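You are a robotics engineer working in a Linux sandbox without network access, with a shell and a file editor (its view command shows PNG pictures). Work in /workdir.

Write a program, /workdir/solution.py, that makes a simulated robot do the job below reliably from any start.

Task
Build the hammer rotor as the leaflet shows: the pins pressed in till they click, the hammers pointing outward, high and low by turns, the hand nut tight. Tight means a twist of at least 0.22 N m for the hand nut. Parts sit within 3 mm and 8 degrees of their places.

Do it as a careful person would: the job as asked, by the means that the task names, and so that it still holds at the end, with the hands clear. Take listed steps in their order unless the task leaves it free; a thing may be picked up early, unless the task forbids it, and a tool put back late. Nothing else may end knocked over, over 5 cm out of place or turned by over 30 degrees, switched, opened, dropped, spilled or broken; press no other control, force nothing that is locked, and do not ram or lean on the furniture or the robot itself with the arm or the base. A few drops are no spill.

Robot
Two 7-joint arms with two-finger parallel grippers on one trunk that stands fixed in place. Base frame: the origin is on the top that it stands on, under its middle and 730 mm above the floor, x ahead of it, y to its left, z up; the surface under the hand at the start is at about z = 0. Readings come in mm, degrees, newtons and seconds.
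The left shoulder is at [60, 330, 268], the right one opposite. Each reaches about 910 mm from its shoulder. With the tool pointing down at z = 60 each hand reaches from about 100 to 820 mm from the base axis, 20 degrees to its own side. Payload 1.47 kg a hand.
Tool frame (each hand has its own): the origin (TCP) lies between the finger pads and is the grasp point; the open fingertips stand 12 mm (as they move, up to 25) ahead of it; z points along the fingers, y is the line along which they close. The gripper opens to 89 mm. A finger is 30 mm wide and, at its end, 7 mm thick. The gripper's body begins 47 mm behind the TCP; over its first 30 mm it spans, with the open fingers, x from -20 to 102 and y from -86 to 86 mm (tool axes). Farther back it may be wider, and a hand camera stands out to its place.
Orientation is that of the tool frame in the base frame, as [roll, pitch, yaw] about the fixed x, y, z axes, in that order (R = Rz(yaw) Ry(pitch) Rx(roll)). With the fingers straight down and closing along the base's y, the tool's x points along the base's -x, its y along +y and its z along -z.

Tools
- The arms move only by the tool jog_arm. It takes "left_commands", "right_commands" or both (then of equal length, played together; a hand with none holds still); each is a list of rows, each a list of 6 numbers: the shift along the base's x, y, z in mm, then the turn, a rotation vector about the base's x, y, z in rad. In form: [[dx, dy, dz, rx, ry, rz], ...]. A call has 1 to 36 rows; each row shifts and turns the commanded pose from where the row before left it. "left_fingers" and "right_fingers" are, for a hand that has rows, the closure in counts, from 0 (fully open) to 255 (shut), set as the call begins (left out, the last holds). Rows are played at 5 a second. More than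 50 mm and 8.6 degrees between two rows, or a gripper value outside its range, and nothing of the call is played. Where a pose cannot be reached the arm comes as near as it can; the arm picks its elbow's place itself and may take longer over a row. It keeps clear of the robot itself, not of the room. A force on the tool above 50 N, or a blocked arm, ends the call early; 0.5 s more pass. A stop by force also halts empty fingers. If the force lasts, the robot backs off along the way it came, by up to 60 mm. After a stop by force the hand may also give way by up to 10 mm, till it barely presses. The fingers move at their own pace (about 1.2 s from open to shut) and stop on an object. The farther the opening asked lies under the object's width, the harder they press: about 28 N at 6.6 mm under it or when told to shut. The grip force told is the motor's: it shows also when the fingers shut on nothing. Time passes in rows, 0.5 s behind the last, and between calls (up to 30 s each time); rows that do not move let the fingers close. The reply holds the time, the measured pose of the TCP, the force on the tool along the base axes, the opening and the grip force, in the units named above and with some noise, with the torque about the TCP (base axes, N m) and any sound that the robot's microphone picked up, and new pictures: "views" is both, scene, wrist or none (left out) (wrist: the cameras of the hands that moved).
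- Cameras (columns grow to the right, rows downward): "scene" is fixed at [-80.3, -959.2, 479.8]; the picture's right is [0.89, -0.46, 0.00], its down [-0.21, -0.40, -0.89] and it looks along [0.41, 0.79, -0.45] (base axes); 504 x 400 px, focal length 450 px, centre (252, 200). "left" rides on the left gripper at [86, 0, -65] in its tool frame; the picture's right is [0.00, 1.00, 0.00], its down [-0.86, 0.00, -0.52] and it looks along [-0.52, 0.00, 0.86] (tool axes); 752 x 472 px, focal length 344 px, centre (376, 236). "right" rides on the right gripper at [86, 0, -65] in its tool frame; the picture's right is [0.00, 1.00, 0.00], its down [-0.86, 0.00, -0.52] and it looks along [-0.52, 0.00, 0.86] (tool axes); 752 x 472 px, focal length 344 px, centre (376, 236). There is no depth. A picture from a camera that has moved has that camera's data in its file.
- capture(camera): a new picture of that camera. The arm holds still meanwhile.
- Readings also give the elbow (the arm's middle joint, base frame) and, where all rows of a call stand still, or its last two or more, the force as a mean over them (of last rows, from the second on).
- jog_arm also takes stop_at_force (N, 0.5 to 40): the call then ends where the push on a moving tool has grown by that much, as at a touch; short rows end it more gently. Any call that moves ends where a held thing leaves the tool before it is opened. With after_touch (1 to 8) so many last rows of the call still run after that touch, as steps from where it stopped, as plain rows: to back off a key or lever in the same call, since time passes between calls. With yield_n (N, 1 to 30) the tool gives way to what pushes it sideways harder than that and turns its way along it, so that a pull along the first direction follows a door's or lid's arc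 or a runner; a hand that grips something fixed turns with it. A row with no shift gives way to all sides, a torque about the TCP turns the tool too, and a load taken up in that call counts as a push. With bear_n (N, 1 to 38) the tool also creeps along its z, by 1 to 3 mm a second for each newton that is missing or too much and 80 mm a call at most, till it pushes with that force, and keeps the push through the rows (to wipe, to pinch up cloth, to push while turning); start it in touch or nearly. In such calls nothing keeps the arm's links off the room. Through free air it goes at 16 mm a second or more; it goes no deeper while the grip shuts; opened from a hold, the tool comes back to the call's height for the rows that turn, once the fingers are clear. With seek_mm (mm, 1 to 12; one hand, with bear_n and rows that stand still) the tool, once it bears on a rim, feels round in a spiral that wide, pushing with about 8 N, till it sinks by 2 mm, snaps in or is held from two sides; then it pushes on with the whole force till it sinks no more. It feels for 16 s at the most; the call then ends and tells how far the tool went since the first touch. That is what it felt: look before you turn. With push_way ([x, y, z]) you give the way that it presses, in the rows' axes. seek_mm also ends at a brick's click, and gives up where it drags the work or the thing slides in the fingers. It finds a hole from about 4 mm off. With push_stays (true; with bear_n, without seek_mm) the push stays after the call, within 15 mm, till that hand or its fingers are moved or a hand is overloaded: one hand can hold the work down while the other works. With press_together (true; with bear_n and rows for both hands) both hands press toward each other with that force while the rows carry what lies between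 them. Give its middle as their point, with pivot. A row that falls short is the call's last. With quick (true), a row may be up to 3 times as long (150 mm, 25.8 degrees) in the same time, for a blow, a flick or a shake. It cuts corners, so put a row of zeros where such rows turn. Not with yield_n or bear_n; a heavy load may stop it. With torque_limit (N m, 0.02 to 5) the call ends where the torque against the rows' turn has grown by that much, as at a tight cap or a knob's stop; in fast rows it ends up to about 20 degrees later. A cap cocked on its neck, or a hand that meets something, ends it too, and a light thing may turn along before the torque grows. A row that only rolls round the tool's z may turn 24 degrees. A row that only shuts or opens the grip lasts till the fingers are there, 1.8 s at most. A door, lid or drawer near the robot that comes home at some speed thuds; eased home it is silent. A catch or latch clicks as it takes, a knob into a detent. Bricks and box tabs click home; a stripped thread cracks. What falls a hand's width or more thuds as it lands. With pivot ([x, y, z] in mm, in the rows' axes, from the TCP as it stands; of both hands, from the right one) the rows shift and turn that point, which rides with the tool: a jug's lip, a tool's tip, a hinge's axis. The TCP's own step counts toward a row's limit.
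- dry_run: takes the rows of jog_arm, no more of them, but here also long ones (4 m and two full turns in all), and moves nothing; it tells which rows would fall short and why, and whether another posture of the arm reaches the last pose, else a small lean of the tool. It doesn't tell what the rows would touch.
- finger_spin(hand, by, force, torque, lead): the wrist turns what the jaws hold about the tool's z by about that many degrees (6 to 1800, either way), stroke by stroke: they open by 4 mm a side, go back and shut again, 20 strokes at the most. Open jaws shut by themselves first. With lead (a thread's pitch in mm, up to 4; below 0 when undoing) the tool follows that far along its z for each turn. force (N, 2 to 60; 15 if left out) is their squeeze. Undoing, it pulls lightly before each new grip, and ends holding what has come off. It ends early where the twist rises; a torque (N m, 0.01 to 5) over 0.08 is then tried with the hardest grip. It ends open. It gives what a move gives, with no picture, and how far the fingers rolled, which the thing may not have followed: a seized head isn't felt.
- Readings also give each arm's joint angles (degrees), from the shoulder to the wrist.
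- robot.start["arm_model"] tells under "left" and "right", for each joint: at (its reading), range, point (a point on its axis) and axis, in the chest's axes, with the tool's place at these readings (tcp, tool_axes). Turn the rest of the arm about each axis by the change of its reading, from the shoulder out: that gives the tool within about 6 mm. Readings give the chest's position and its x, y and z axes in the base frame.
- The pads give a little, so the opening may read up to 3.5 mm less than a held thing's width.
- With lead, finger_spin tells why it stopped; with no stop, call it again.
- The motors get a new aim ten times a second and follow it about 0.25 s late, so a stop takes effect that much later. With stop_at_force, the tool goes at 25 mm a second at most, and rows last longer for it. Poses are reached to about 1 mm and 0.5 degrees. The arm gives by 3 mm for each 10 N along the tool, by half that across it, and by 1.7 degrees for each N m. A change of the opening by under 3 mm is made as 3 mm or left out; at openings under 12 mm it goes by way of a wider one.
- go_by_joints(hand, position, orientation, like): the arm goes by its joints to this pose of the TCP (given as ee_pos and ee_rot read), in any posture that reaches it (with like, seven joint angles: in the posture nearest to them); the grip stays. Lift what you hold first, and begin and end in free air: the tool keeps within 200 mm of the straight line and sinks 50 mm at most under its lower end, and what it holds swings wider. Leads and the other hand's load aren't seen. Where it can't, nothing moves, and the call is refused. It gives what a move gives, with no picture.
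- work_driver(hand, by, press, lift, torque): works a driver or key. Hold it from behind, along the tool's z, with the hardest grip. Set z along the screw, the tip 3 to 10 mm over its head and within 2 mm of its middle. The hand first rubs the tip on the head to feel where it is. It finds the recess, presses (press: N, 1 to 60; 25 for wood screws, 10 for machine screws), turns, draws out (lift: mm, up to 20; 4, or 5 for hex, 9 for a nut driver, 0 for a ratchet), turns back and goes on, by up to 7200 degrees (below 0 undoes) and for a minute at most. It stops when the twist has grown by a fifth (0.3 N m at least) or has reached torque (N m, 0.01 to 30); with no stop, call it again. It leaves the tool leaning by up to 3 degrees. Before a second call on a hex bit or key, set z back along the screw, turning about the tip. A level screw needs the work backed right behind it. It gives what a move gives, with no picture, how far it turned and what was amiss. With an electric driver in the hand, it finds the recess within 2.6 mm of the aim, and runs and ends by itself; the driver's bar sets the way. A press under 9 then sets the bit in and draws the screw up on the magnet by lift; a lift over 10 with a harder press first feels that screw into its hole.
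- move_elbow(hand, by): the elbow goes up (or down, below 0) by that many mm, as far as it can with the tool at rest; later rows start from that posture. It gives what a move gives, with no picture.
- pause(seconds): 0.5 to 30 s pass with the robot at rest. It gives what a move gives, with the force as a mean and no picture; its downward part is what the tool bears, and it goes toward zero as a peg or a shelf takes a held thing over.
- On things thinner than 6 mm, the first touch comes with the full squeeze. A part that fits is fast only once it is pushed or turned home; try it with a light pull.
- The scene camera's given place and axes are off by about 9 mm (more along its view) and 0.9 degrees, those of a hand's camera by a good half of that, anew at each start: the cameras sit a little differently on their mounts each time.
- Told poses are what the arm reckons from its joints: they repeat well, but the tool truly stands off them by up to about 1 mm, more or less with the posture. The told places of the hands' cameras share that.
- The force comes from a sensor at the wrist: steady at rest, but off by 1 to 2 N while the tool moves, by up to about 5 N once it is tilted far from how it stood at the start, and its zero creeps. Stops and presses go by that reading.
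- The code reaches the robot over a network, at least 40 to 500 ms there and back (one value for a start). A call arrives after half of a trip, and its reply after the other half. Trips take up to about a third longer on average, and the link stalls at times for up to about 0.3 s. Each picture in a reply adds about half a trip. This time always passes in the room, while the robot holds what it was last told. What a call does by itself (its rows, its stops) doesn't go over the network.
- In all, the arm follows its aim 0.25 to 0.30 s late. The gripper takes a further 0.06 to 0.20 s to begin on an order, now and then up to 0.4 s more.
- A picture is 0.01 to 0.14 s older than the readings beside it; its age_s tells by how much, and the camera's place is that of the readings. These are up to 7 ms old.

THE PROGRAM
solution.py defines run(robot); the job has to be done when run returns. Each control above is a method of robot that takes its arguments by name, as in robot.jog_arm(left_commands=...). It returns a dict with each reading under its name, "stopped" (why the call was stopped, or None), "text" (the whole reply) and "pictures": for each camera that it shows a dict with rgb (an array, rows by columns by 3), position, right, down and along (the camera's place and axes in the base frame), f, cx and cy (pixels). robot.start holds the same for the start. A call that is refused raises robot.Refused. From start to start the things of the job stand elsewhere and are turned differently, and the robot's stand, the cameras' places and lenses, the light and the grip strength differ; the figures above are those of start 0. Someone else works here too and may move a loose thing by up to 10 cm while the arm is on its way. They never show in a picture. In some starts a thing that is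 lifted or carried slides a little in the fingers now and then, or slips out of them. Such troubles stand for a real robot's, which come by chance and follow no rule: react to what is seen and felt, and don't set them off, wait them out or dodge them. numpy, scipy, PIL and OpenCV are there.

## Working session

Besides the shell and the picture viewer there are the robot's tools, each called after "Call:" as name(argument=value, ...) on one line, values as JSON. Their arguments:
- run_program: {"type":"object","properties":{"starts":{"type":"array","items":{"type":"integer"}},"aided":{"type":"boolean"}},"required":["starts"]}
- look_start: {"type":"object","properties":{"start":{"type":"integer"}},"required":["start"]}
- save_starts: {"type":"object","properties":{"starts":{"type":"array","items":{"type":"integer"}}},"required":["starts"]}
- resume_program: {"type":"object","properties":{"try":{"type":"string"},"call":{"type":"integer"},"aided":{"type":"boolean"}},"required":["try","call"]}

Start 0 reads:
time: 0.0
left_ee_pos: [381.6, 86.5, 353.6]
left_ee_rot: [-180.0, 0.0, 179.9]
left_force: [0.0, 0.0, 0.0]
left_torque: [0.0, 0.0, 0.0]
left_grip_width: 88.9
left_finger_force: 0.1
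left_joint angles: [37.4, -14.4, -0.2, 111.3, 0.0, 83.1, -142.9]
left_elbow: [43.0, 343.1, 564.9]
right_ee_pos: [556.8, -319.8, 249.7]
right_ee_rot: [180.0, 0.1, 179.9]
right_force: [0.0, 0.0, 0.0]
right_torque: [0.0, 0.0, 0.0]
right_grip_width: 88.9
right_finger_force: 0.0
right_joint angles: [107.2, -37.1, -87.6, 105.9, -38.0, 78.7, -151.1]
right_elbow: [162.0, -481.9, 502.9]
chest position: [-0.1, 0.1, 268.2]
chest axes: [[1.0, 0.0, 0.0], [0.0, 1.0, 0.0], [0.0, 0.0, 1.0]]
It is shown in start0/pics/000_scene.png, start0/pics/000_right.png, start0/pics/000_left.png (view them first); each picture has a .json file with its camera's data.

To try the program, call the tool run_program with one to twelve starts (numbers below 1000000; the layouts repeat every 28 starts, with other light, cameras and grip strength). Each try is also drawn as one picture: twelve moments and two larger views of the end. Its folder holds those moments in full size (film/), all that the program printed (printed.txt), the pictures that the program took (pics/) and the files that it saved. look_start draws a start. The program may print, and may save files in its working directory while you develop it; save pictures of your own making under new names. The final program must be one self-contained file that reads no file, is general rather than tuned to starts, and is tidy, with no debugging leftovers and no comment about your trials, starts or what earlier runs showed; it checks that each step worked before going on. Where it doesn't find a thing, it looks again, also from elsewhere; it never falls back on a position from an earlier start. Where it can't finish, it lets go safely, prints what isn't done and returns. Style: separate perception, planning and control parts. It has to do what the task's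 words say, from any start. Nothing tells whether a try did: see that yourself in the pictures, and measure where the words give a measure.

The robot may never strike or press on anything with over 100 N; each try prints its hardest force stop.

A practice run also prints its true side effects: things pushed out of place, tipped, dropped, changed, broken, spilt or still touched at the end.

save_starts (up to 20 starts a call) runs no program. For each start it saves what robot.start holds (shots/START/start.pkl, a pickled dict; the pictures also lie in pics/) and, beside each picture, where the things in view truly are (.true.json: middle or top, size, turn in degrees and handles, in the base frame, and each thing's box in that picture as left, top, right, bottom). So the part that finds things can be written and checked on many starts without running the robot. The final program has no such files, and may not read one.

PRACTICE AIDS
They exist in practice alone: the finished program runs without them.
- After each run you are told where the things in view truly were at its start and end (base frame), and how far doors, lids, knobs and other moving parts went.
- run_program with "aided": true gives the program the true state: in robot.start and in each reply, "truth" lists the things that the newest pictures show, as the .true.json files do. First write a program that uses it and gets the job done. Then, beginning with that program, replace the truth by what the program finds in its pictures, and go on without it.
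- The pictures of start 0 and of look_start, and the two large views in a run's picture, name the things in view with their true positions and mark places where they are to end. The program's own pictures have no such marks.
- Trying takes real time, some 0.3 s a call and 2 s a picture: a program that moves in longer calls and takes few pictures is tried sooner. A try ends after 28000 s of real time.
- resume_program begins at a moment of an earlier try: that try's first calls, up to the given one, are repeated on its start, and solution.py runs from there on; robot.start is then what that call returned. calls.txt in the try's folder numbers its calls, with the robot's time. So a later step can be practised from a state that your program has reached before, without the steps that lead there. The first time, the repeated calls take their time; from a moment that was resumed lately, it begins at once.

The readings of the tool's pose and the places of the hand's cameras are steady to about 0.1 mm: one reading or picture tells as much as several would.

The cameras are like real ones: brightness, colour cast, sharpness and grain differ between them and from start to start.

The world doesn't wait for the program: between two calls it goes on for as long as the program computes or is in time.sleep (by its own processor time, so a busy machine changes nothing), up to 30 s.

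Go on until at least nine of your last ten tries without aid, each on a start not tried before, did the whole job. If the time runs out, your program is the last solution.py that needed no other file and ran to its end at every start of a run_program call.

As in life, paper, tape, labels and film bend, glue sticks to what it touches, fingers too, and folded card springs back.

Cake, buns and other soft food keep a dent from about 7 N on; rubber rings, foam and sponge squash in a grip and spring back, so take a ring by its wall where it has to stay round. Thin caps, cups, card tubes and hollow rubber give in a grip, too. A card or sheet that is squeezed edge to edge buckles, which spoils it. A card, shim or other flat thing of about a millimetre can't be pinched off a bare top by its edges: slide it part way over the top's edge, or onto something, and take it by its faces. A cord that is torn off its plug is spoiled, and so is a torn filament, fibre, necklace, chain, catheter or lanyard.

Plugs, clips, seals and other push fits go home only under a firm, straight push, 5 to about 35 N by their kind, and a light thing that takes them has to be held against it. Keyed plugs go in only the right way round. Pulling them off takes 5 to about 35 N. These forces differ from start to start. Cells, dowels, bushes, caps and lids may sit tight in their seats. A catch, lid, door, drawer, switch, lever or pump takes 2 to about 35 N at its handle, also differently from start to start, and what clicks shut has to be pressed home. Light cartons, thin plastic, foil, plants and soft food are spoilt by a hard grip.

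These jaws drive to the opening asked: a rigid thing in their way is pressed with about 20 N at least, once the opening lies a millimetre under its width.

```bash
cd /workdir; ls -laR . | head -50; cat start0/pics/*.json; nproc; free -g; python3 -V
```

```text
.:
total 16
drwxr-xr-x  4 agent agent 4096 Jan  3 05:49 .
drwxr-xr-x 22 root  root  4096 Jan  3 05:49 ..
drwxr-xr-x  2 agent agent 4096 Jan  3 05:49 pics
drwxr-xr-x  3 agent agent 4096 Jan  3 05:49 start0

./pics:
total 8
drwxr-xr-x 2 agent agent 4096 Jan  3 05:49 .
drwxr-xr-x 4 agent agent 4096 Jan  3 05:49 ..

./start0:
total 12
drwxr-xr-x 3 agent agent 4096 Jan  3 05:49 .
drwxr-xr-x 4 agent agent 4096 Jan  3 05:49 ..
drwxr-xr-x 2 agent agent 4096 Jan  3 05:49 pics

./start0/pics:
total 1108
drwxr-xr-x 2 agent agent   4096 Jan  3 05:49 .
drwxr-xr-x 3 agent agent   4096 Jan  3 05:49 ..
-rw-r--r-- 1 agent agent    190 Jan  1  1970 000_left.json
-rw-r--r-- 1 agent agent 372209 Jan  1  1970 000_left.png
-rw-r--r-- 1 agent agent    195 Jan  1  1970 000_right.json
-rw-r--r-- 1 agent agent 404541 Jan  1  1970 000_right.png
-rw-r--r-- 1 agent agent    196 Jan  1  1970 000_scene.json
-rw-r--r-- 1 agent agent 333014 Jan  1  1970 000_scene.png
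{"position": [295.2, 86.5, 419.0], "right": [0.001, 1.0, -0.0004], "down": [0.857, -0.0007, 0.5152], "along": [0.5152, -0.0009, -0.857], "f": 343.7, "cx": 376.0, "cy": 236.0, "age_s": 0.036}{"position": [470.2, -319.9, 314.6], "right": [0.0022, 1.0, -0.0004], "down": [0.8555, -0.0016, 0.5178], "along": [0.5178, -0.0015, -0.8555], "f": 343.7, "cx": 376.0, "cy": 236.0, "age_s": 0.038}{"position": [-80.3, -959.2, 479.8], "right": [0.8897, -0.4566, 0.0], "down": [-0.2054, -0.4002, -0.8931], "along": [0.4078, 0.7946, -0.4499], "f": 449.7, "cx": 252.0, "cy": 200.0, "age_s": 0.027}2
               total        used        free      shared  buff/cache   available
Mem:               3           0           3           0           0           3
Swap:              0           0           0
Python 3.13.15
```

View /workdir/start0/pics/000_scene.png

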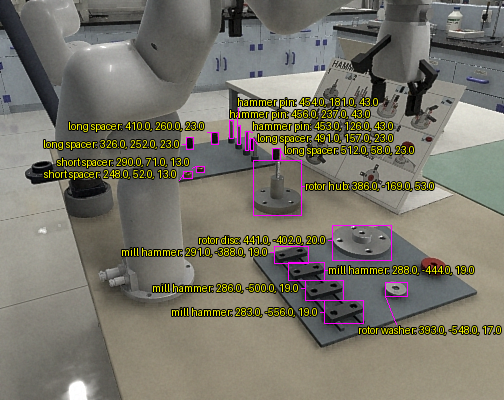

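View /workdir/start0/pics/000_right.png

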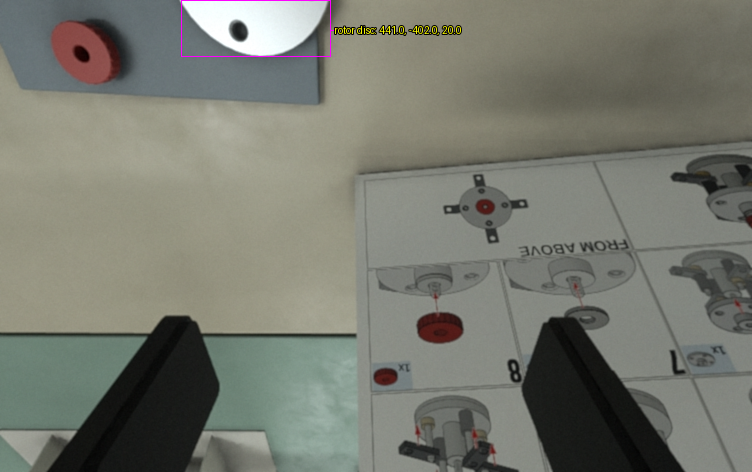

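View /workdir/start0/pics/000_left.png

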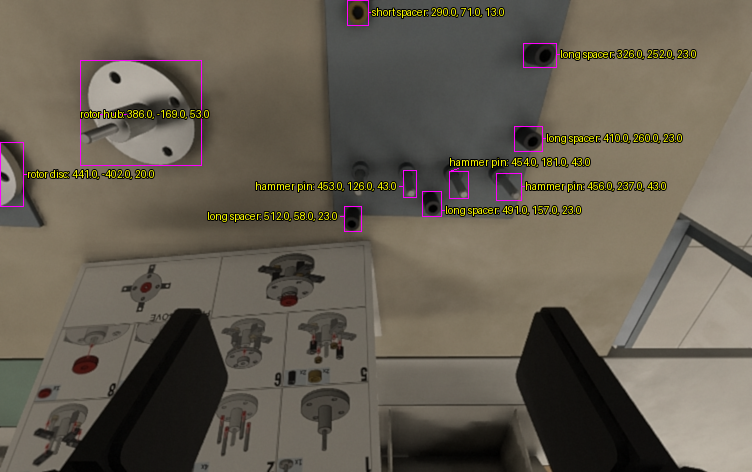

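Call:
save_starts(starts=[0,1,2,3,4,5,6,7,8,9,10,11,12,13,14,15,16,17,18,19])

```text
shots/0: start.pkl, pics/000_scene.true.json, pics/000_right.true.json, pics/000_left.true.json
shots/1: start.pkl, pics/000_scene.true.json, pics/000_right.true.json, pics/000_left.true.json
shots/2: start.pkl, pics/000_scene.true.json, pics/000_right.true.json, pics/000_left.true.json
shots/3: start.pkl, pics/000_scene.true.json, pics/000_right.true.json, pics/000_left.true.json
shots/4: start.pkl, pics/000_scene.true.json, pics/000_right.true.json, pics/000_left.true.json
shots/5: start.pkl, pics/000_scene.true.json, pics/000_right.true.json, pics/000_left.true.json
shots/6: start.pkl, pics/000_scene.true.json, pics/000_right.true.json, pics/000_left.true.json
shots/7: start.pkl, pics/000_scene.true.json, pics/000_right.true.json, pics/000_left.true.json
shots/8: start.pkl, pics/000_scene.true.json, pics/000_right.true.json, pics/000_left.true.json
shots/9: start.pkl, pics/000_scene.true.json, pics/000_right.true.json, pics/000_left.true.json
shots/10: start.pkl, pics/000_scene.true.json, pics/000_right.true.json, pics/000_left.true.json
shots/11: start.pkl, pics/000_scene.true.json, pics/000_right.true.json, pics/000_left.true.json
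shots/12: start.pkl, pics/000_scene.true.json, pics/000_right.true.json, pics/000_left.true.json
shots/13: start.pkl, pics/000_scene.true.json, pics/000_right.true.json, pics/000_left.true.json
shots/14: start.pkl, pics/000_scene.true.json, pics/000_right.true.json, pics/000_left.true.json
shots/15: start.pkl, pics/000_scene.true.json, pics/000_right.true.json, pics/000_left.true.json
shots/16: start.pkl, pics/000_scene.true.json, pics/000_right.true.json, pics/000_left.true.json
shots/17: start.pkl, pics/000_scene.true.json, pics/000_right.true.json, pics/000_left.true.json
shots/18: start.pkl, pics/000_scene.true.json, pics/000_right.true.json, pics/000_left.true.json
shots/19: start.pkl, pics/000_scene.true.json, pics/000_right.true.json, pics/000_left.true.json
```

Call:
save_starts(starts=[20,21,22,23,24,25,26,27])

```text
shots/20: start.pkl, pics/000_scene.true.json, pics/000_right.true.json, pics/000_left.true.json
shots/21: start.pkl, pics/000_scene.true.json, pics/000_right.true.json, pics/000_left.true.json
shots/22: start.pkl, pics/000_scene.true.json, pics/000_right.true.json, pics/000_left.true.json
shots/23: start.pkl, pics/000_scene.true.json, pics/000_right.true.json, pics/000_left.true.json
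shots/24: start.pkl, pics/000_scene.true.json, pics/000_right.true.json, pics/000_left.true.json
shots/25: start.pkl, pics/000_scene.true.json, pics/000_right.true.json, pics/000_left.true.json
shots/26: start.pkl, pics/000_scene.true.json, pics/000_right.true.json, pics/000_left.true.json
shots/27: start.pkl, pics/000_scene.true.json, pics/000_right.true.json, pics/000_left.true.json
```

```bash
cd /workdir; ls shots/0 shots/0/pics; for c in scene left right; do cat shots/0/pics/000_$c.true.json; echo; done; python3 -c "
import pickle
d=pickle.load(open('shots/0/start.pkl','rb'))
for k,v in d.items():
    if k=='pictures':
        for c,p in v.items(): print(c,{a:(b.shape if a=='rgb' else b) for a,b in p.items()})
    else: print(k,repr(v))
"; pip list 2>/dev/null
```

```text
shots/0:
pics
start.pkl

shots/0/pics:
000_left.json
000_left.png
000_left.true.json
000_right.json
000_right.png
000_right.true.json
000_scene.json
000_scene.png
000_scene.true.json
{"time_s": 0.0, "things": [{"name": "rotor hub", "centre": [386.0, -169.0, 53.0], "size": [110.0, 110.0, 107.0], "yaw": -69.0, "tilt": 0, "foot_top_z": [0.0, 107.0], "box": [253, 160, 301, 215]}, {"name": "short spacer", "centre": [290.0, 71.0, 13.0], "size": [20.0, 19.0, 10.0], "yaw": -104.0, "tilt": 0, "foot_top_z": [8.0, 18.0], "box": [196, 166, 204, 172]}, {"name": "mill hammer", "centre": [291.0, -388.0, 19.0], "size": [58.0, 22.0, 8.0], "yaw": -3.0, "tilt": 0, "foot_top_z": [15.0, 23.0], "box": [274, 246, 308, 263]}, {"name": "long spacer", "centre": [491.0, 157.0, 23.0], "size": [20.0, 19.0, 30.0], "yaw": -106.0, "tilt": 0, "foot_top_z": [8.0, 38.0], "box": [250, 138, 253, 150]}, {"name": "long spacer", "centre": [326.0, 252.0, 23.0], "size": [20.0, 19.0, 30.0], "yaw": -116.0, "tilt": 0, "foot_top_z": [8.0, 38.0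], "box": [186, 137, 193, 149]}, {"name": "mill hammer", "centre": [288.0, -444.0, 19.0], "size": [58.0, 22.0, 8.0], "yaw": -6.0, "tilt": 0, "foot_top_z": [15.0, 23.0], "box": [288, 262, 324, 280]}, {"name": "short spacer", "centre": [248.0, 52.0, 13.0], "size": [20.0, 19.0, 10.0], "yaw": -14.0, "tilt": 0, "foot_top_z": [8.0, 18.0], "box": [183, 171, 192, 178]}, {"name": "mill hammer", "centre": [286.0, -500.0, 19.0], "size": [58.0, 22.0, 8.0], "yaw": -5.0, "tilt": 0, "foot_top_z": [15.0, 23.0], "box": [305, 280, 343, 300]}, {"name": "long spacer", "centre": [512.0, 58.0, 23.0], "size": [20.0, 19.0, 30.0], "yaw": 108.0, "tilt": 0, "foot_top_z": [8.0, 38.0], "box": [272, 148, 280, 160]}, {"name": "long spacer", "centre": [410.0, 260.0, 23.0], "size": [20.0, 19.0, 30.0], "yaw": -112.0, "tilt": 0, "foot_top_z": [8.0, 38.0], "box": [211, 132, 218, 144]}, {"name": "mill hammer", "centre": [283.0, -556.0, 19.0], "size": [58.0, 22.0, 8.0], "yaw": -1.0, "tilt": 0, "foot_top_z": [15.0, 23.0], "box": [324, 300, 363, 323]}, {"name": "rotor disc", "centre": [441.0, -402.0, 20.0], "size": [110.0, 110.0, 24.0], "yaw": -110.0, "tilt": 0, "foot_top_z": [8.0, 32.0], "box": [332, 225, 391, 260]}, {"name": "rotor washer", "centre": [393.0, -548.0, 17.0], "size": [34.0, 34.0, 4.0], "yaw": -93.0, "tilt": 0, "foot_top_z": [15.0, 19.0], "box": [385, 282, 407, 296]}, {"name": "hammer pin", "centre": [456.0, 237.0, 43.0], "size": [10.0, 10.0, 70.0], "yaw": -92.0, "tilt": 0, "foot_top_z": [8.0, 78.0], "box": [229, 120, 233, 138]}, {"name": "hammer pin", "centre": [454.0, 181.0, 43.0], "size": [10.0, 10.0, 70.0], "yaw": -92.0, "tilt": 0, "foot_top_z": [8.0, 78.0], "box": [237, 125, 240, 144]}, {"name": "hammer pin", "centre": [453.0, 126.0, 43.0], "size": [10.0, 10.0, 70.0], "yaw": -92.0, "tilt":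 0, "foot_top_z": [8.0, 78.0], "box": [245, 131, 248, 150]}]}
{"time_s": 0.0, "things": [{"name": "rotor hub", "centre": [386.0, -169.0, 53.0], "size": [110.0, 110.0, 107.0], "yaw": -69.0, "tilt": 0, "foot_top_z": [0.0, 107.0], "box": [80, 60, 201, 165]}, {"name": "short spacer", "centre": [290.0, 71.0, 13.0], "size": [20.0, 19.0, 10.0], "yaw": -104.0, "tilt": 0, "foot_top_z": [8.0, 18.0], "box": [347, 0, 368, 25]}, {"name": "mill hammer", "centre": [291.0, -388.0, 19.0], "size": [58.0, 22.0, 8.0], "yaw": -3.0, "tilt": 0, "foot_top_z": [15.0, 23.0]}, {"name": "long spacer", "centre": [491.0, 157.0, 23.0], "size": [20.0, 19.0, 30.0], "yaw": -106.0, "tilt": 0, "foot_top_z": [8.0, 38.0], "box": [422, 191, 441, 216]}, {"name": "long spacer", "centre": [326.0, 252.0, 23.0], "size": [20.0, 19.0, 30.0], "yaw": -116.0, "tilt": 0, "foot_top_z": [8.0, 38.0], "box": [523, 43, 556, 67]}, {"name": "mill hammer", "centre": [288.0, -444.0, 19.0], "size": [58.0, 22.0, 8.0], "yaw": -6.0, "tilt": 0, "foot_top_z": [15.0, 23.0]}, {"name": "short spacer", "centre": [248.0, 52.0, 13.0], "size": [20.0, 19.0, 10.0], "yaw": -14.0, "tilt": 0, "foot_top_z": [8.0, 18.0]}, {"name": "mill hammer", "centre": [286.0, -500.0, 19.0], "size": [58.0, 22.0, 8.0], "yaw": -5.0, "tilt": 0, "foot_top_z": [15.0, 23.0]}, {"name": "long spacer", "centre": [512.0, 58.0, 23.0], "size": [20.0, 19.0, 30.0], "yaw": 108.0, "tilt": 0, "foot_top_z": [8.0, 38.0], "box": [344, 206, 361, 231]}, {"name": "long spacer", "centre": [410.0, 260.0, 23.0], "size": [20.0, 19.0, 30.0], "yaw": -112.0, "tilt": 0, "foot_top_z": [8.0, 38.0], "box": [514, 126, 542, 151]}, {"name": "mill hammer", "centre": [283.0, -556.0, 19.0], "size": [58.0, 22.0, 8.0], "yaw": -1.0, "tilt": 0, "foot_top_z": [15.0, 23.0]}, {"name": "rotor disc", "centre":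 [441.0, -402.0, 20.0], "size": [110.0, 110.0, 24.0], "yaw": -110.0, "tilt": 0, "foot_top_z": [8.0, 32.0], "box": [0, 142, 23, 206]}, {"name": "rotor washer", "centre": [393.0, -548.0, 17.0], "size": [34.0, 34.0, 4.0], "yaw": -93.0, "tilt": 0, "foot_top_z": [15.0, 19.0]}, {"name": "hammer pin", "centre": [456.0, 237.0, 43.0], "size": [10.0, 10.0, 70.0], "yaw": -92.0, "tilt": 0, "foot_top_z": [8.0, 78.0], "box": [496, 173, 521, 200]}, {"name": "hammer pin", "centre": [454.0, 181.0, 43.0], "size": [10.0, 10.0, 70.0], "yaw": -92.0, "tilt": 0, "foot_top_z": [8.0, 78.0], "box": [449, 171, 468, 198]}, {"name": "hammer pin", "centre": [453.0, 126.0, 43.0], "size": [10.0, 10.0, 70.0], "yaw": -92.0, "tilt": 0, "foot_top_z": [8.0, 78.0], "box": [403, 170, 416, 197]}]}
{"time_s": 0.0, "things": [{"name": "rotor hub", "centre": [386.0, -169.0, 53.0], "size": [110.0, 110.0, 107.0], "yaw": -69.0, "tilt": 0, "foot_top_z": [0.0, 107.0]}, {"name": "short spacer", "centre": [290.0, 71.0, 13.0], "size": [20.0, 19.0, 10.0], "yaw": -104.0, "tilt": 0, "foot_top_z": [8.0, 18.0]}, {"name": "mill hammer", "centre": [291.0, -388.0, 19.0], "size": [58.0, 22.0, 8.0], "yaw": -3.0, "tilt": 0, "foot_top_z": [15.0, 23.0]}, {"name": "long spacer", "centre": [491.0, 157.0, 23.0], "size": [20.0, 19.0, 30.0], "yaw": -106.0, "tilt": 0, "foot_top_z": [8.0, 38.0]}, {"name": "long spacer", "centre": [326.0, 252.0, 23.0], "size": [20.0, 19.0, 30.0], "yaw": -116.0, "tilt": 0, "foot_top_z": [8.0, 38.0]}, {"name": "mill hammer", "centre": [288.0, -444.0, 19.0], "size": [58.0, 22.0, 8.0], "yaw": -6.0, "tilt": 0, "foot_top_z": [15.0, 23.0]}, {"name": "short spacer", "centre": [248.0, 52.0, 13.0], "size": [20.0, 19.0, 10.0], "yaw": -14.0, "tilt": 0, "foot_top_z": [8.0, 18.0]}, {"name": "mill hammer", "centre": [286.0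, -500.0, 19.0], "size": [58.0, 22.0, 8.0], "yaw": -5.0, "tilt": 0, "foot_top_z": [15.0, 23.0]}, {"name": "long spacer", "centre": [512.0, 58.0, 23.0], "size": [20.0, 19.0, 30.0], "yaw": 108.0, "tilt": 0, "foot_top_z": [8.0, 38.0]}, {"name": "long spacer", "centre": [410.0, 260.0, 23.0], "size": [20.0, 19.0, 30.0], "yaw": -112.0, "tilt": 0, "foot_top_z": [8.0, 38.0]}, {"name": "mill hammer", "centre": [283.0, -556.0, 19.0], "size": [58.0, 22.0, 8.0], "yaw": -1.0, "tilt": 0, "foot_top_z": [15.0, 23.0]}, {"name": "rotor disc", "centre": [441.0, -402.0, 20.0], "size": [110.0, 110.0, 24.0], "yaw": -110.0, "tilt": 0, "foot_top_z": [8.0, 32.0], "box": [181, 0, 330, 56]}, {"name": "rotor washer", "centre": [393.0, -548.0, 17.0], "size": [34.0, 34.0, 4.0], "yaw": -93.0, "tilt": 0, "foot_top_z": [15.0, 19.0]}, {"name": "hammer pin", "centre": [456.0, 237.0, 43.0], "size": [10.0, 10.0, 70.0], "yaw": -92.0, "tilt": 0, "foot_top_z": [8.0, 78.0]}, {"name": "hammer pin", "centre": [454.0, 181.0, 43.0], "size": [10.0, 10.0, 70.0], "yaw": -92.0, "tilt": 0, "foot_top_z": [8.0, 78.0]}, {"name": "hammer pin", "centre": [453.0, 126.0, 43.0], "size": [10.0, 10.0, 70.0], "yaw": -92.0, "tilt": 0, "foot_top_z": [8.0, 78.0]}]}
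stopped None
text 'time: 0.0\nleft_ee_pos: [381.6, 86.5, 353.6]\nleft_ee_rot: [-180.0, 0.0, 179.9]\nleft_force: [0.0, 0.0, 0.0]\nleft_torque: [0.0, 0.0, 0.0]\nleft_grip_width: 88.9\nleft_finger_force: 0.1\nleft_joint angles: [37.4, -14.4, -0.2, 111.3, 0.0, 83.1, -142.9]\nleft_elbow: [43.0, 343.1, 564.9]\nright_ee_pos: [556.8, -319.8, 249.7]\nright_ee_rot: [180.0, 0.1, 179.9]\nright_force: [0.0, 0.0, 0.0]\nright_torque: [0.0, 0.0, 0.0]\nright_grip_width: 88.9\nright_finger_force: 0.0\nright_joint angles: [107.2, -37.1, -87.6, 105.9, -38.0, 78.7, -151.1]\nright_elbow: [162.0, -481.9, 502.9]\nchest position: [-0.1, 0.1, 268.2]\nchest axes: [[1.0, 0.0, 0.0], [0.0, 1.0, 0.0], [0.0, 0.0, 1.0]]'
time 0.0
left_ee_pos [381.6, 86.5, 353.6]
left_ee_rot [-180.0, 0.0, 179.9]
left_force [0.0, 0.0, 0.0]
left_torque [0.0, 0.0, 0.0]
left_grip_width 88.9
left_finger_force 0.1
left_joint angles [37.4, -14.4, -0.2, 111.3, 0.0, 83.1, -142.9]
left_elbow [43.0, 343.1, 564.9]
right_ee_pos [556.8, -319.8, 249.7]
right_ee_rot [180.0, 0.1, 179.9]
right_force [0.0, 0.0, 0.0]
right_torque [0.0, 0.0, 0.0]
right_grip_width 88.9
right_finger_force 0.0
right_joint angles [107.2, -37.1, -87.6, 105.9, -38.0, 78.7, -151.1]
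right_elbow [162.0, -481.9, 502.9]
chest position [-0.1, 0.1, 268.2]
chest axes [[1.0, 0.0, 0.0], [0.0, 1.0, 0.0], [0.0, 0.0, 1.0]]
scene {'position': array([ -80.3, -959.2,  479.8]), 'right': array([ 0.8897, -0.4566,  0.    ]), 'down': array([-0.2054, -0.4002, -0.8931]), 'along': array([ 0.4078,  0.7946, -0.4499]), 'f': 449.7, 'cx': 252.0, 'cy': 200.0, 'age_s': 0.027, 'rgb': (400, 504, 3)}
right {'position': array([ 470.2, -319.9,  314.6]), 'right': array([ 2.2e-03,  1.0e+00, -4.0e-04]), 'down': array([ 0.8555, -0.0016,  0.5178]), 'along': array([ 0.5178, -0.0015, -0.8555]), 'f': 343.7, 'cx': 376.0, 'cy': 236.0, 'age_s': 0.038, 'rgb': (472, 752, 3)}
left {'position': array([295.2,  86.5, 419. ]), 'right': array([ 1.e-03,  1.e+00, -4.e-04]), 'down': array([ 8.570e-01, -7.000e-04,  5.152e-01]), 'along': array([ 0.5152, -0.0009, -0.857 ]), 'f': 343.7, 'cx': 376.0, 'cy': 236.0, 'age_s': 0.036, 'rgb': (472, 752, 3)}
arm_model {'left': {'at': [37.38, -14.38, -0.23, 111.32, -0.01, 83.07, -142.9], 'range': [[-175.0, 175.0], [-116.0, 118.0], [-175.0, 175.0], [-3.0, 181.0], [-175.0, 175.0], [-95.0, 178.0], [-175.0, 175.0]], 'point': [[60.0, 330.0, 0.0], [60.0, 330.0, 0.0], [2.2, 374.2, 283.9], [42.7, 343.5, 296.9], [321.2, 132.5, 332.4], [321.2, 132.5, 332.4], [381.7, 86.5, 235.4]], 'axis': [[0.0, 0.0, -1.0], [0.6071, 0.7946, 0.0], [0.1974, -0.1508, -0.9687], [0.604, 0.797, -0.001], [-0.7911, 0.5997, 0.1209], [0.604, 0.797, -0.0008], [0.0006, 0.0005, 1.0]], 'slides': [False, False, False, False, False, False, False], 'tcp': [381.6, 86.5, 85.6], 'tool_axes': [[-1.0, 0.001, 0.0006], [0.001, 1.0, -0.0005], [-0.0006, -0.0005, -1.0]]}, 'right': {'at': [107.19, -37.11, -87.63, 105.87, -37.99, 78.72, -151.11], 'range': [[-175.0, 175.0], [-116.0, 118.0], [-175.0, 175.0], [-3.0, 181.0], [-175.0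, 175.0], [-95.0, 178.0], [-175.0, 175.0]], 'point': [[60.0, -330.0, 0.0], [60.0, -330.0, 0.0], [112.2, -498.9, 233.7], [161.8, -481.7, 235.0], [489.7, -356.1, 228.5], [489.7, -356.1, 228.5], [556.5, -319.6, 131.7]], 'axis': [[0.0, 0.0, 1.0], [-0.9554, -0.2955, 0.0], [0.1783, -0.5764, 0.7975], [-0.275, 0.749, 0.6028], [0.86, 0.4719, -0.194], [-0.4813, 0.8766, -0.0014], [0.0021, -0.0004, -1.0]], 'slides': [False, False, False, False, False, False, False], 'tcp': [556.8, -319.6, -18.1], 'tool_axes': [[-1.0, 0.002, -0.0021], [0.002, 1.0, -0.0004], [0.0021, -0.0004, -1.0]]}}
```

```bash
cd /workdir; mkdir -p v; python3 -c "
from PIL import Image
import numpy as np
ims=[Image.open(f'shots/{i}/pics/000_scene.png').convert('RGB') for i in range(12)]
W=Image.new('RGB',(504*4,400*3))
for i,m in enumerate(ims): W.paste(m,((i%4)*504,(i//4)*400))
W.save('v/a.png')
"
```

```text
(no output)
```

View /workdir/v/a.png

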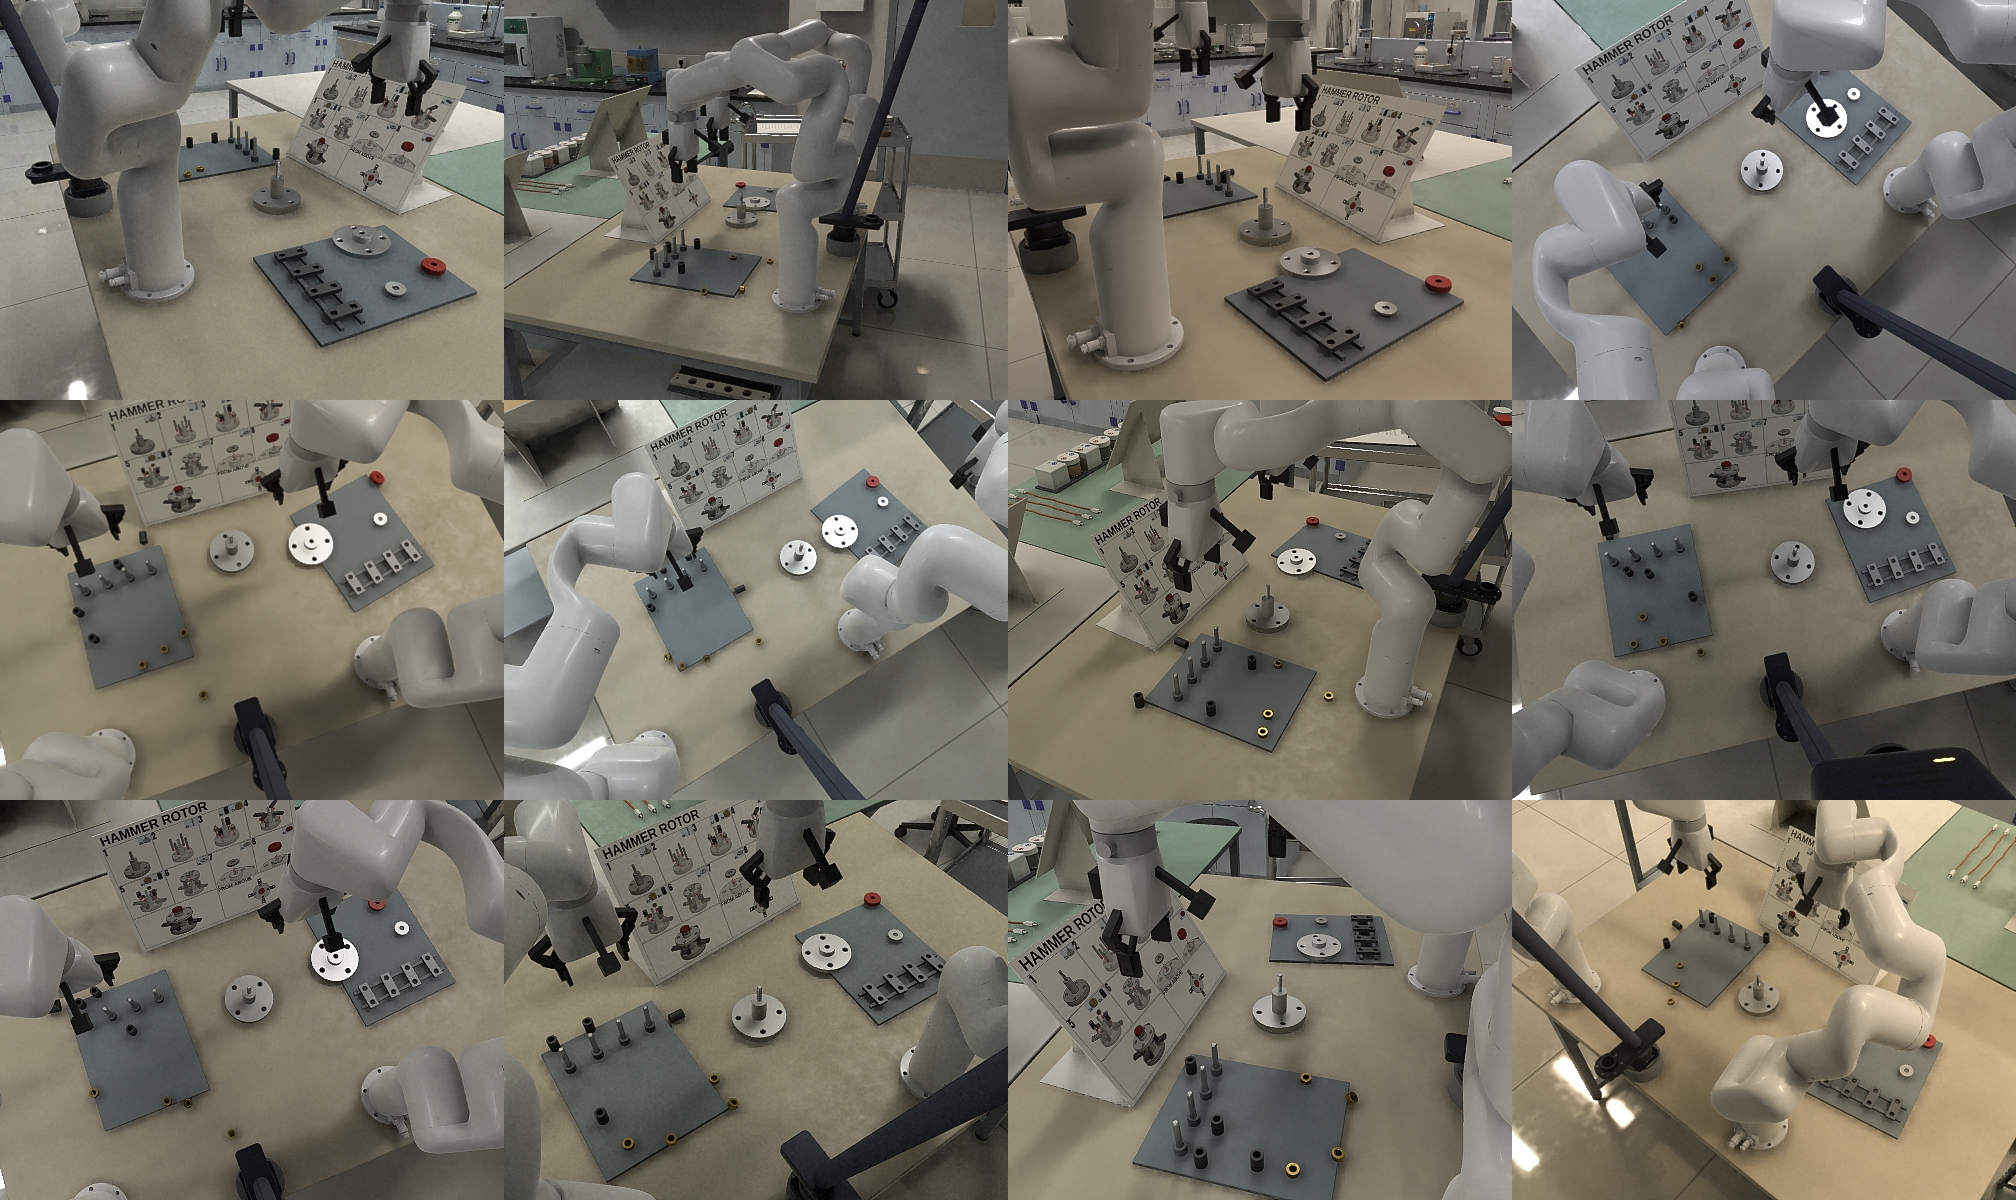

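Call:
look_start(start=25)

```text
time: 0.0
left_ee_pos: [417.8, 199.2, 273.4]
left_ee_rot: [-180.0, 0.0, -180.0]
left_force: [0.0, 0.0, 0.0]
left_torque: [0.0, 0.0, 0.0]
left_grip_width: 88.8
left_finger_force: 0.0
left_joint angles: [38.1, -19.4, -15.8, 128.2, -5.5, 70.7, -155.0]
left_elbow: [29.9, 372.1, 560.9]
right_ee_pos: [419.0, -197.3, 301.8]
right_ee_rot: [-180.0, 0.1, 179.9]
right_force: [0.0, 0.0, 0.0]
right_torque: [0.0, 0.0, 0.0]
right_grip_width: 88.8
right_finger_force: 0.0
right_joint angles: [81.4, -31.4, -48.4, 122.6, -23.3, 80.2, -138.2]
right_elbow: [80.1, -457.0, 535.9]
chest position: [-0.1, -0.0, 268.0]
chest axes: [[1.0, -0.0004, 0.0], [0.0004, 1.0, 0.0], [0.0, 0.0, 1.0]]
pictures: runs/003_start25/pics/000_scene.png, runs/003_start25/pics/000_right.png, runs/003_start25/pics/000_left.png
```

View /workdir/v/a.png

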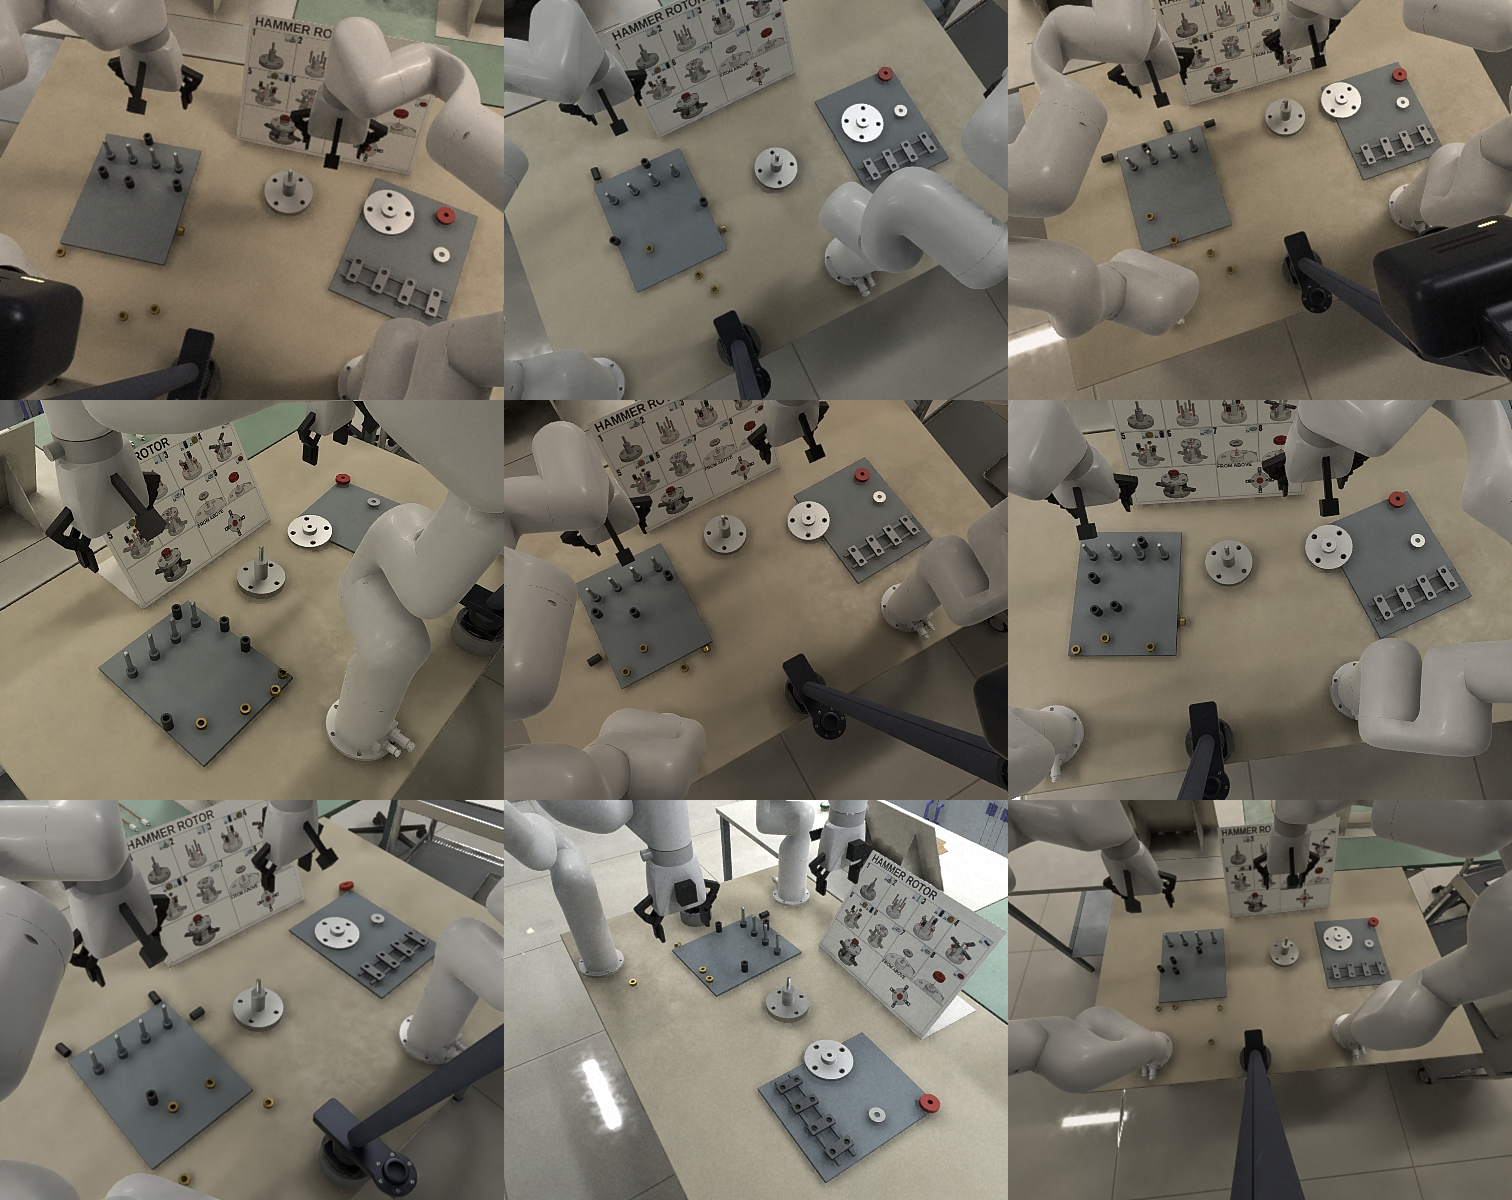

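```bash
cd /workdir; cat > base.py <<'E'
import numpy as np, math, pickle
from scipy.spatial.transform import Rotation as Rot
DOWN=np.diag([-1.,1.,-1.])
def Rz(a): return Rot.from_euler('z',a,degrees=True).as_matrix()
def Ry(a): return Rot.from_euler('y',a,degrees=True).as_matrix()
def Rx(a): return Rot.from_euler('x',a,degrees=True).as_matrix()
class B:
    def __init__(s,robot): s.r=robot; s.last=robot.start
    def pose(s,h): return np.array(s.last[h+'_ee_pos']),Rot.from_euler('xyz',s.last[h+'_ee_rot'],degrees=True).as_matrix()
    def jog(s,h,rows,fingers=None,**k):
        a={h+'_commands':[list(map(float,r)) for r in rows]}
        if fingers is not None: a[h+'_fingers']=int(fingers)
        s.last=s.r.jog_arm(**a,**k); return s.last
    def go(s,h,p,R=None,step=40,**k):
        p0,R0=s.pose(h)
        if R is None: R=R0
        d=np.array(p)-p0; w=Rot.from_matrix(R@R0.T).as_rotvec()
        n=max(1,math.ceil(np.linalg.norm(d)/step),math.ceil(np.linalg.norm(w)/0.14))
        return s.jog(h,[np.r_[d,w]/n]*n,**k)
    def cam(s,h,c,R,**k):
        return s.go(h,np.array(c)-R@np.array([86,0,-65.]),R,**k)
    def show(s,h,tag=''):
        l=s.last; print(tag,l['time'],l[h+'_ee_pos'],l[h+'_ee_rot'],'F',l[h+'_force'],'T',l[h+'_torque'],'w',l[h+'_grip_width'],l[h+'_finger_force'],l['stopped'],{k:v for k,v in l.items() if not k.startswith(('left','right','chest')) and k not in('text','pictures','time','stopped','truth','arm_model')})
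E
cat base.py > solution.py; cat >> solution.py <<'E'
def run(robot):
    b=B(robot)
    b.go('right',[400,-450,280],DOWN); b.show('right')
    r=robot.capture(camera='right'); print(r['text'], r.keys())
    b.cam('left',[380,-130,290],Ry(-25)@DOWN); b.show('left'); print(b.last['text'])
    robot.capture(camera='left')
    for y in (0,-90,-180,-270):
        b.cam('left',[470,y,290],Ry(-25)@DOWN); b.show('left')
        robot.capture(camera='left')
    for y in (-270,-180,-90,0):
        b.cam('left',[440,y,220],Ry(-15)@DOWN); b.show('left')
        robot.capture(camera='left')
    b.go('left',[350,150,250],DOWN)
    r=robot.capture(camera='left')
    print(r['truth'])
    for f in (0,50,100,150,200,220,240,255,0):
        b.jog('left',[[0]*6],fingers=f); b.show('left',f)
E
```

```text
(no output)
```

Call:
run_program(starts=[0], aided=true)

```text
start 0: the program ran to its end; ended at 30 s after 31 calls; force stops 0; side effects: none; picture: runs/004_start0/film.png
truly, at the start (base frame, mm): rotor hub middle [386.0, -169.0, 53.0], turned -69.0 degrees; short spacer middle [290.0, 71.0, 13.0], turned -104.0 degrees; mill hammer middle [291.0, -388.0, 19.0], turned -3.0 degrees; long spacer middle [491.0, 157.0, 23.0], turned -106.0 degrees; long spacer middle [326.0, 252.0, 23.0], turned -116.0 degrees; mill hammer middle [288.0, -444.0, 19.0], turned -6.0 degrees; short spacer middle [248.0, 52.0, 13.0], turned -14.0 degrees; mill hammer middle [286.0, -500.0, 19.0], turned -5.0 degrees; long spacer middle [512.0, 58.0, 23.0], turned 108.0 degrees; long spacer middle [410.0, 260.0, 23.0], turned -112.0 degrees; mill hammer middle [283.0, -556.0, 19.0], turned -1.0 degrees; rotor disc middle [441.0, -402.0, 20.0], turned -110.0 degrees; rotor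 washer middle [393.0, -548.0, 17.0], turned -93.0 degrees; hammer pin middle [456.0, 237.0, 43.0], turned -92.0 degrees; hammer pin middle [454.0, 181.0, 43.0], turned -92.0 degrees; hammer pin middle [453.0, 126.0, 43.0], turned -92.0 degrees
truly, at the end (base frame, mm): rotor hub middle [386.0, -169.0, 53.0], turned -69.0 degrees; short spacer middle [290.0, 71.0, 13.0], turned -104.0 degrees; mill hammer middle [291.0, -388.0, 19.0], turned -3.0 degrees; long spacer middle [491.0, 157.0, 23.0], turned -106.0 degrees; long spacer middle [326.0, 252.0, 23.0], turned -116.0 degrees; mill hammer middle [288.0, -444.0, 19.0], turned -6.0 degrees; short spacer middle [248.0, 52.0, 13.0], turned -14.0 degrees; mill hammer middle [286.0, -500.0, 19.0], turned -5.0 degrees; long spacer middle [512.0, 58.0, 23.0], turned 108.0 degrees; long spacer middle [410.0, 260.0, 23.0], turned -112.0 degrees; mill hammer middle [283.0, -556.0, 19.0], turned -1.0 degrees; rotor disc middle [441.0, -402.0, 20.0], turned -110.0 degrees; rotor washer middle [393.0, -548.0, 17.0], turned -93.0 degrees; hammer pin middle [456.0, 237.0, 43.0], turned -92.0 degrees; hammer pin middle [454.0, 181.0, 43.0], turned -92.0 degrees; hammer pin middle [453.0, 126.0, 43.0], turned -92.0 degrees
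top_z': [8.0, 38.0]}, {'name': 'mill hammer', 'centre': [288.0, -444.0, 19.0], 'size': [58.0, 22.0, 8.0], 'yaw': -6.0, 'tilt': 0, 'foot_top_z': [15.0, 23.0]}, {'name': 'short spacer', 'centre': [248.0, 52.0, 13.0], 'size': [20.0, 19.0, 10.0], 'yaw': -14.0, 'tilt': 0, 'foot_top_z': [8.0, 18.0]}, {'name': 'mill hammer', 'centre': [286.0, -500.0, 19.0], 'size': [58.0, 22.0, 8.0], 'yaw': -5.0, 'tilt': 0, 'foot_top_z': [15.0, 23.0]}, {'name': 'long spacer', 'centre': [512.0, 58.0, 23.0], 'size': [20.0, 19.0, 30.0], 'yaw': 108.0, 'tilt': 0, 'foot_top_z': [8.0, 38.0]}, {'name': 'long spacer', 'centre': [410.0, 260.0, 23.0], 'size': [20.0, 19.0, 30.0], 'yaw': -112.0, 'tilt': 0, 'foot_top_z': [8.0, 38.0]}, {'name': 'mill hammer', 'centre': [283.0, -556.0, 19.0], 'size': [58.0, 22.0, 8.0], 'yaw': -1.0, 'tilt': 0, 'foot_top_z': [15.0, 23.0]}, {'name': 'rotor disc', 'centre': [441.0, -402.0, 20.0], 'size': [110.0, 110.0, 24.0], 'yaw': -110.0, 'tilt': 0, 'foot_top_z': [8.0, 32.0]}, {'name': 'rotor washer', 'centre': [393.0, -548.0, 17.0], 'size': [34.0, 34.0, 4.0], 'yaw': -93.0, 'tilt': 0, 'foot_top_z': [15.0, 19.0]}, {'name': 'hammer pin', 'centre': [456.0, 237.0, 43.0], 'size': [10.0, 10.0, 70.0], 'yaw': -92.0, 'tilt': 0, 'foot_top_z': [8.0, 78.0]}, {'name': 'hammer pin', 'centre': [454.0, 181.0, 43.0], 'size': [10.0, 10.0, 70.0], 'yaw': -92.0, 'tilt': 0, 'foot_top_z': [8.0, 78.0]}, {'name': 'hammer pin', 'centre': [453.0, 126.0, 43.0], 'size': [10.0, 10.0, 70.0], 'yaw': -92.0, 'tilt': 0, 'foot_top_z': [8.0, 78.0]}]
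0 19.5 [350.6, 150.7, 250.4] [179.8, 0.0, 179.9] F [0.0, 0.0, 0.2] T [0.0, 0.0, 0.01] w 88.9 0.1 None {}
50 20.7 [350.6, 150.7, 250.3] [179.8, 0.0, 179.9] F [0.0, 0.0, 0.3] T [0.01, 0.0, 0.01] w 72.1 0.1 None {}
100 21.9 [350.6, 150.7, 250.3] [179.8, 0.0, 179.9] F [0.0, 0.0, 0.2] T [0.0, 0.0, 0.01] w 53.9 0.1 None {}
150 23.2 [350.6, 150.7, 250.3] [179.8, 0.0, 179.9] F [0.0, 0.0, 0.2] T [0.0, 0.0, 0.02] w 36.8 0.1 None {}
200 24.4 [350.6, 150.7, 250.2] [179.8, 0.0, 179.9] F [0.1, 0.1, 0.3] T [-0.01, 0.01, 0.01] w 18.9 0.0 None {}
220 25.4 [350.6, 150.7, 250.2] [179.8, 0.0, 179.9] F [0.2, -0.1, 0.2] T [0.02, 0.03, 0.01] w 11.9 0.1 None {}
240 26.4 [350.6, 150.7, 250.1] [179.8, 0.0, 180.0] F [0.1, 0.0, 0.2] T [0.0, 0.02, 0.01] w 5.9 0.2 None {}
255 27.6 [350.6, 150.6, 250.1] [179.8, 0.0, 179.9] F [0.2, 0.0, 0.2] T [0.0, 0.02, 0.02] w 0.0 22.6 None {}
0 29.9 [350.7, 150.7, 250.0] [179.8, 0.0, 180.0] F [0.2, 0.1, 0.2] T [-0.01, 0.02, 0.01] w 88.5 0.1 None {}
```

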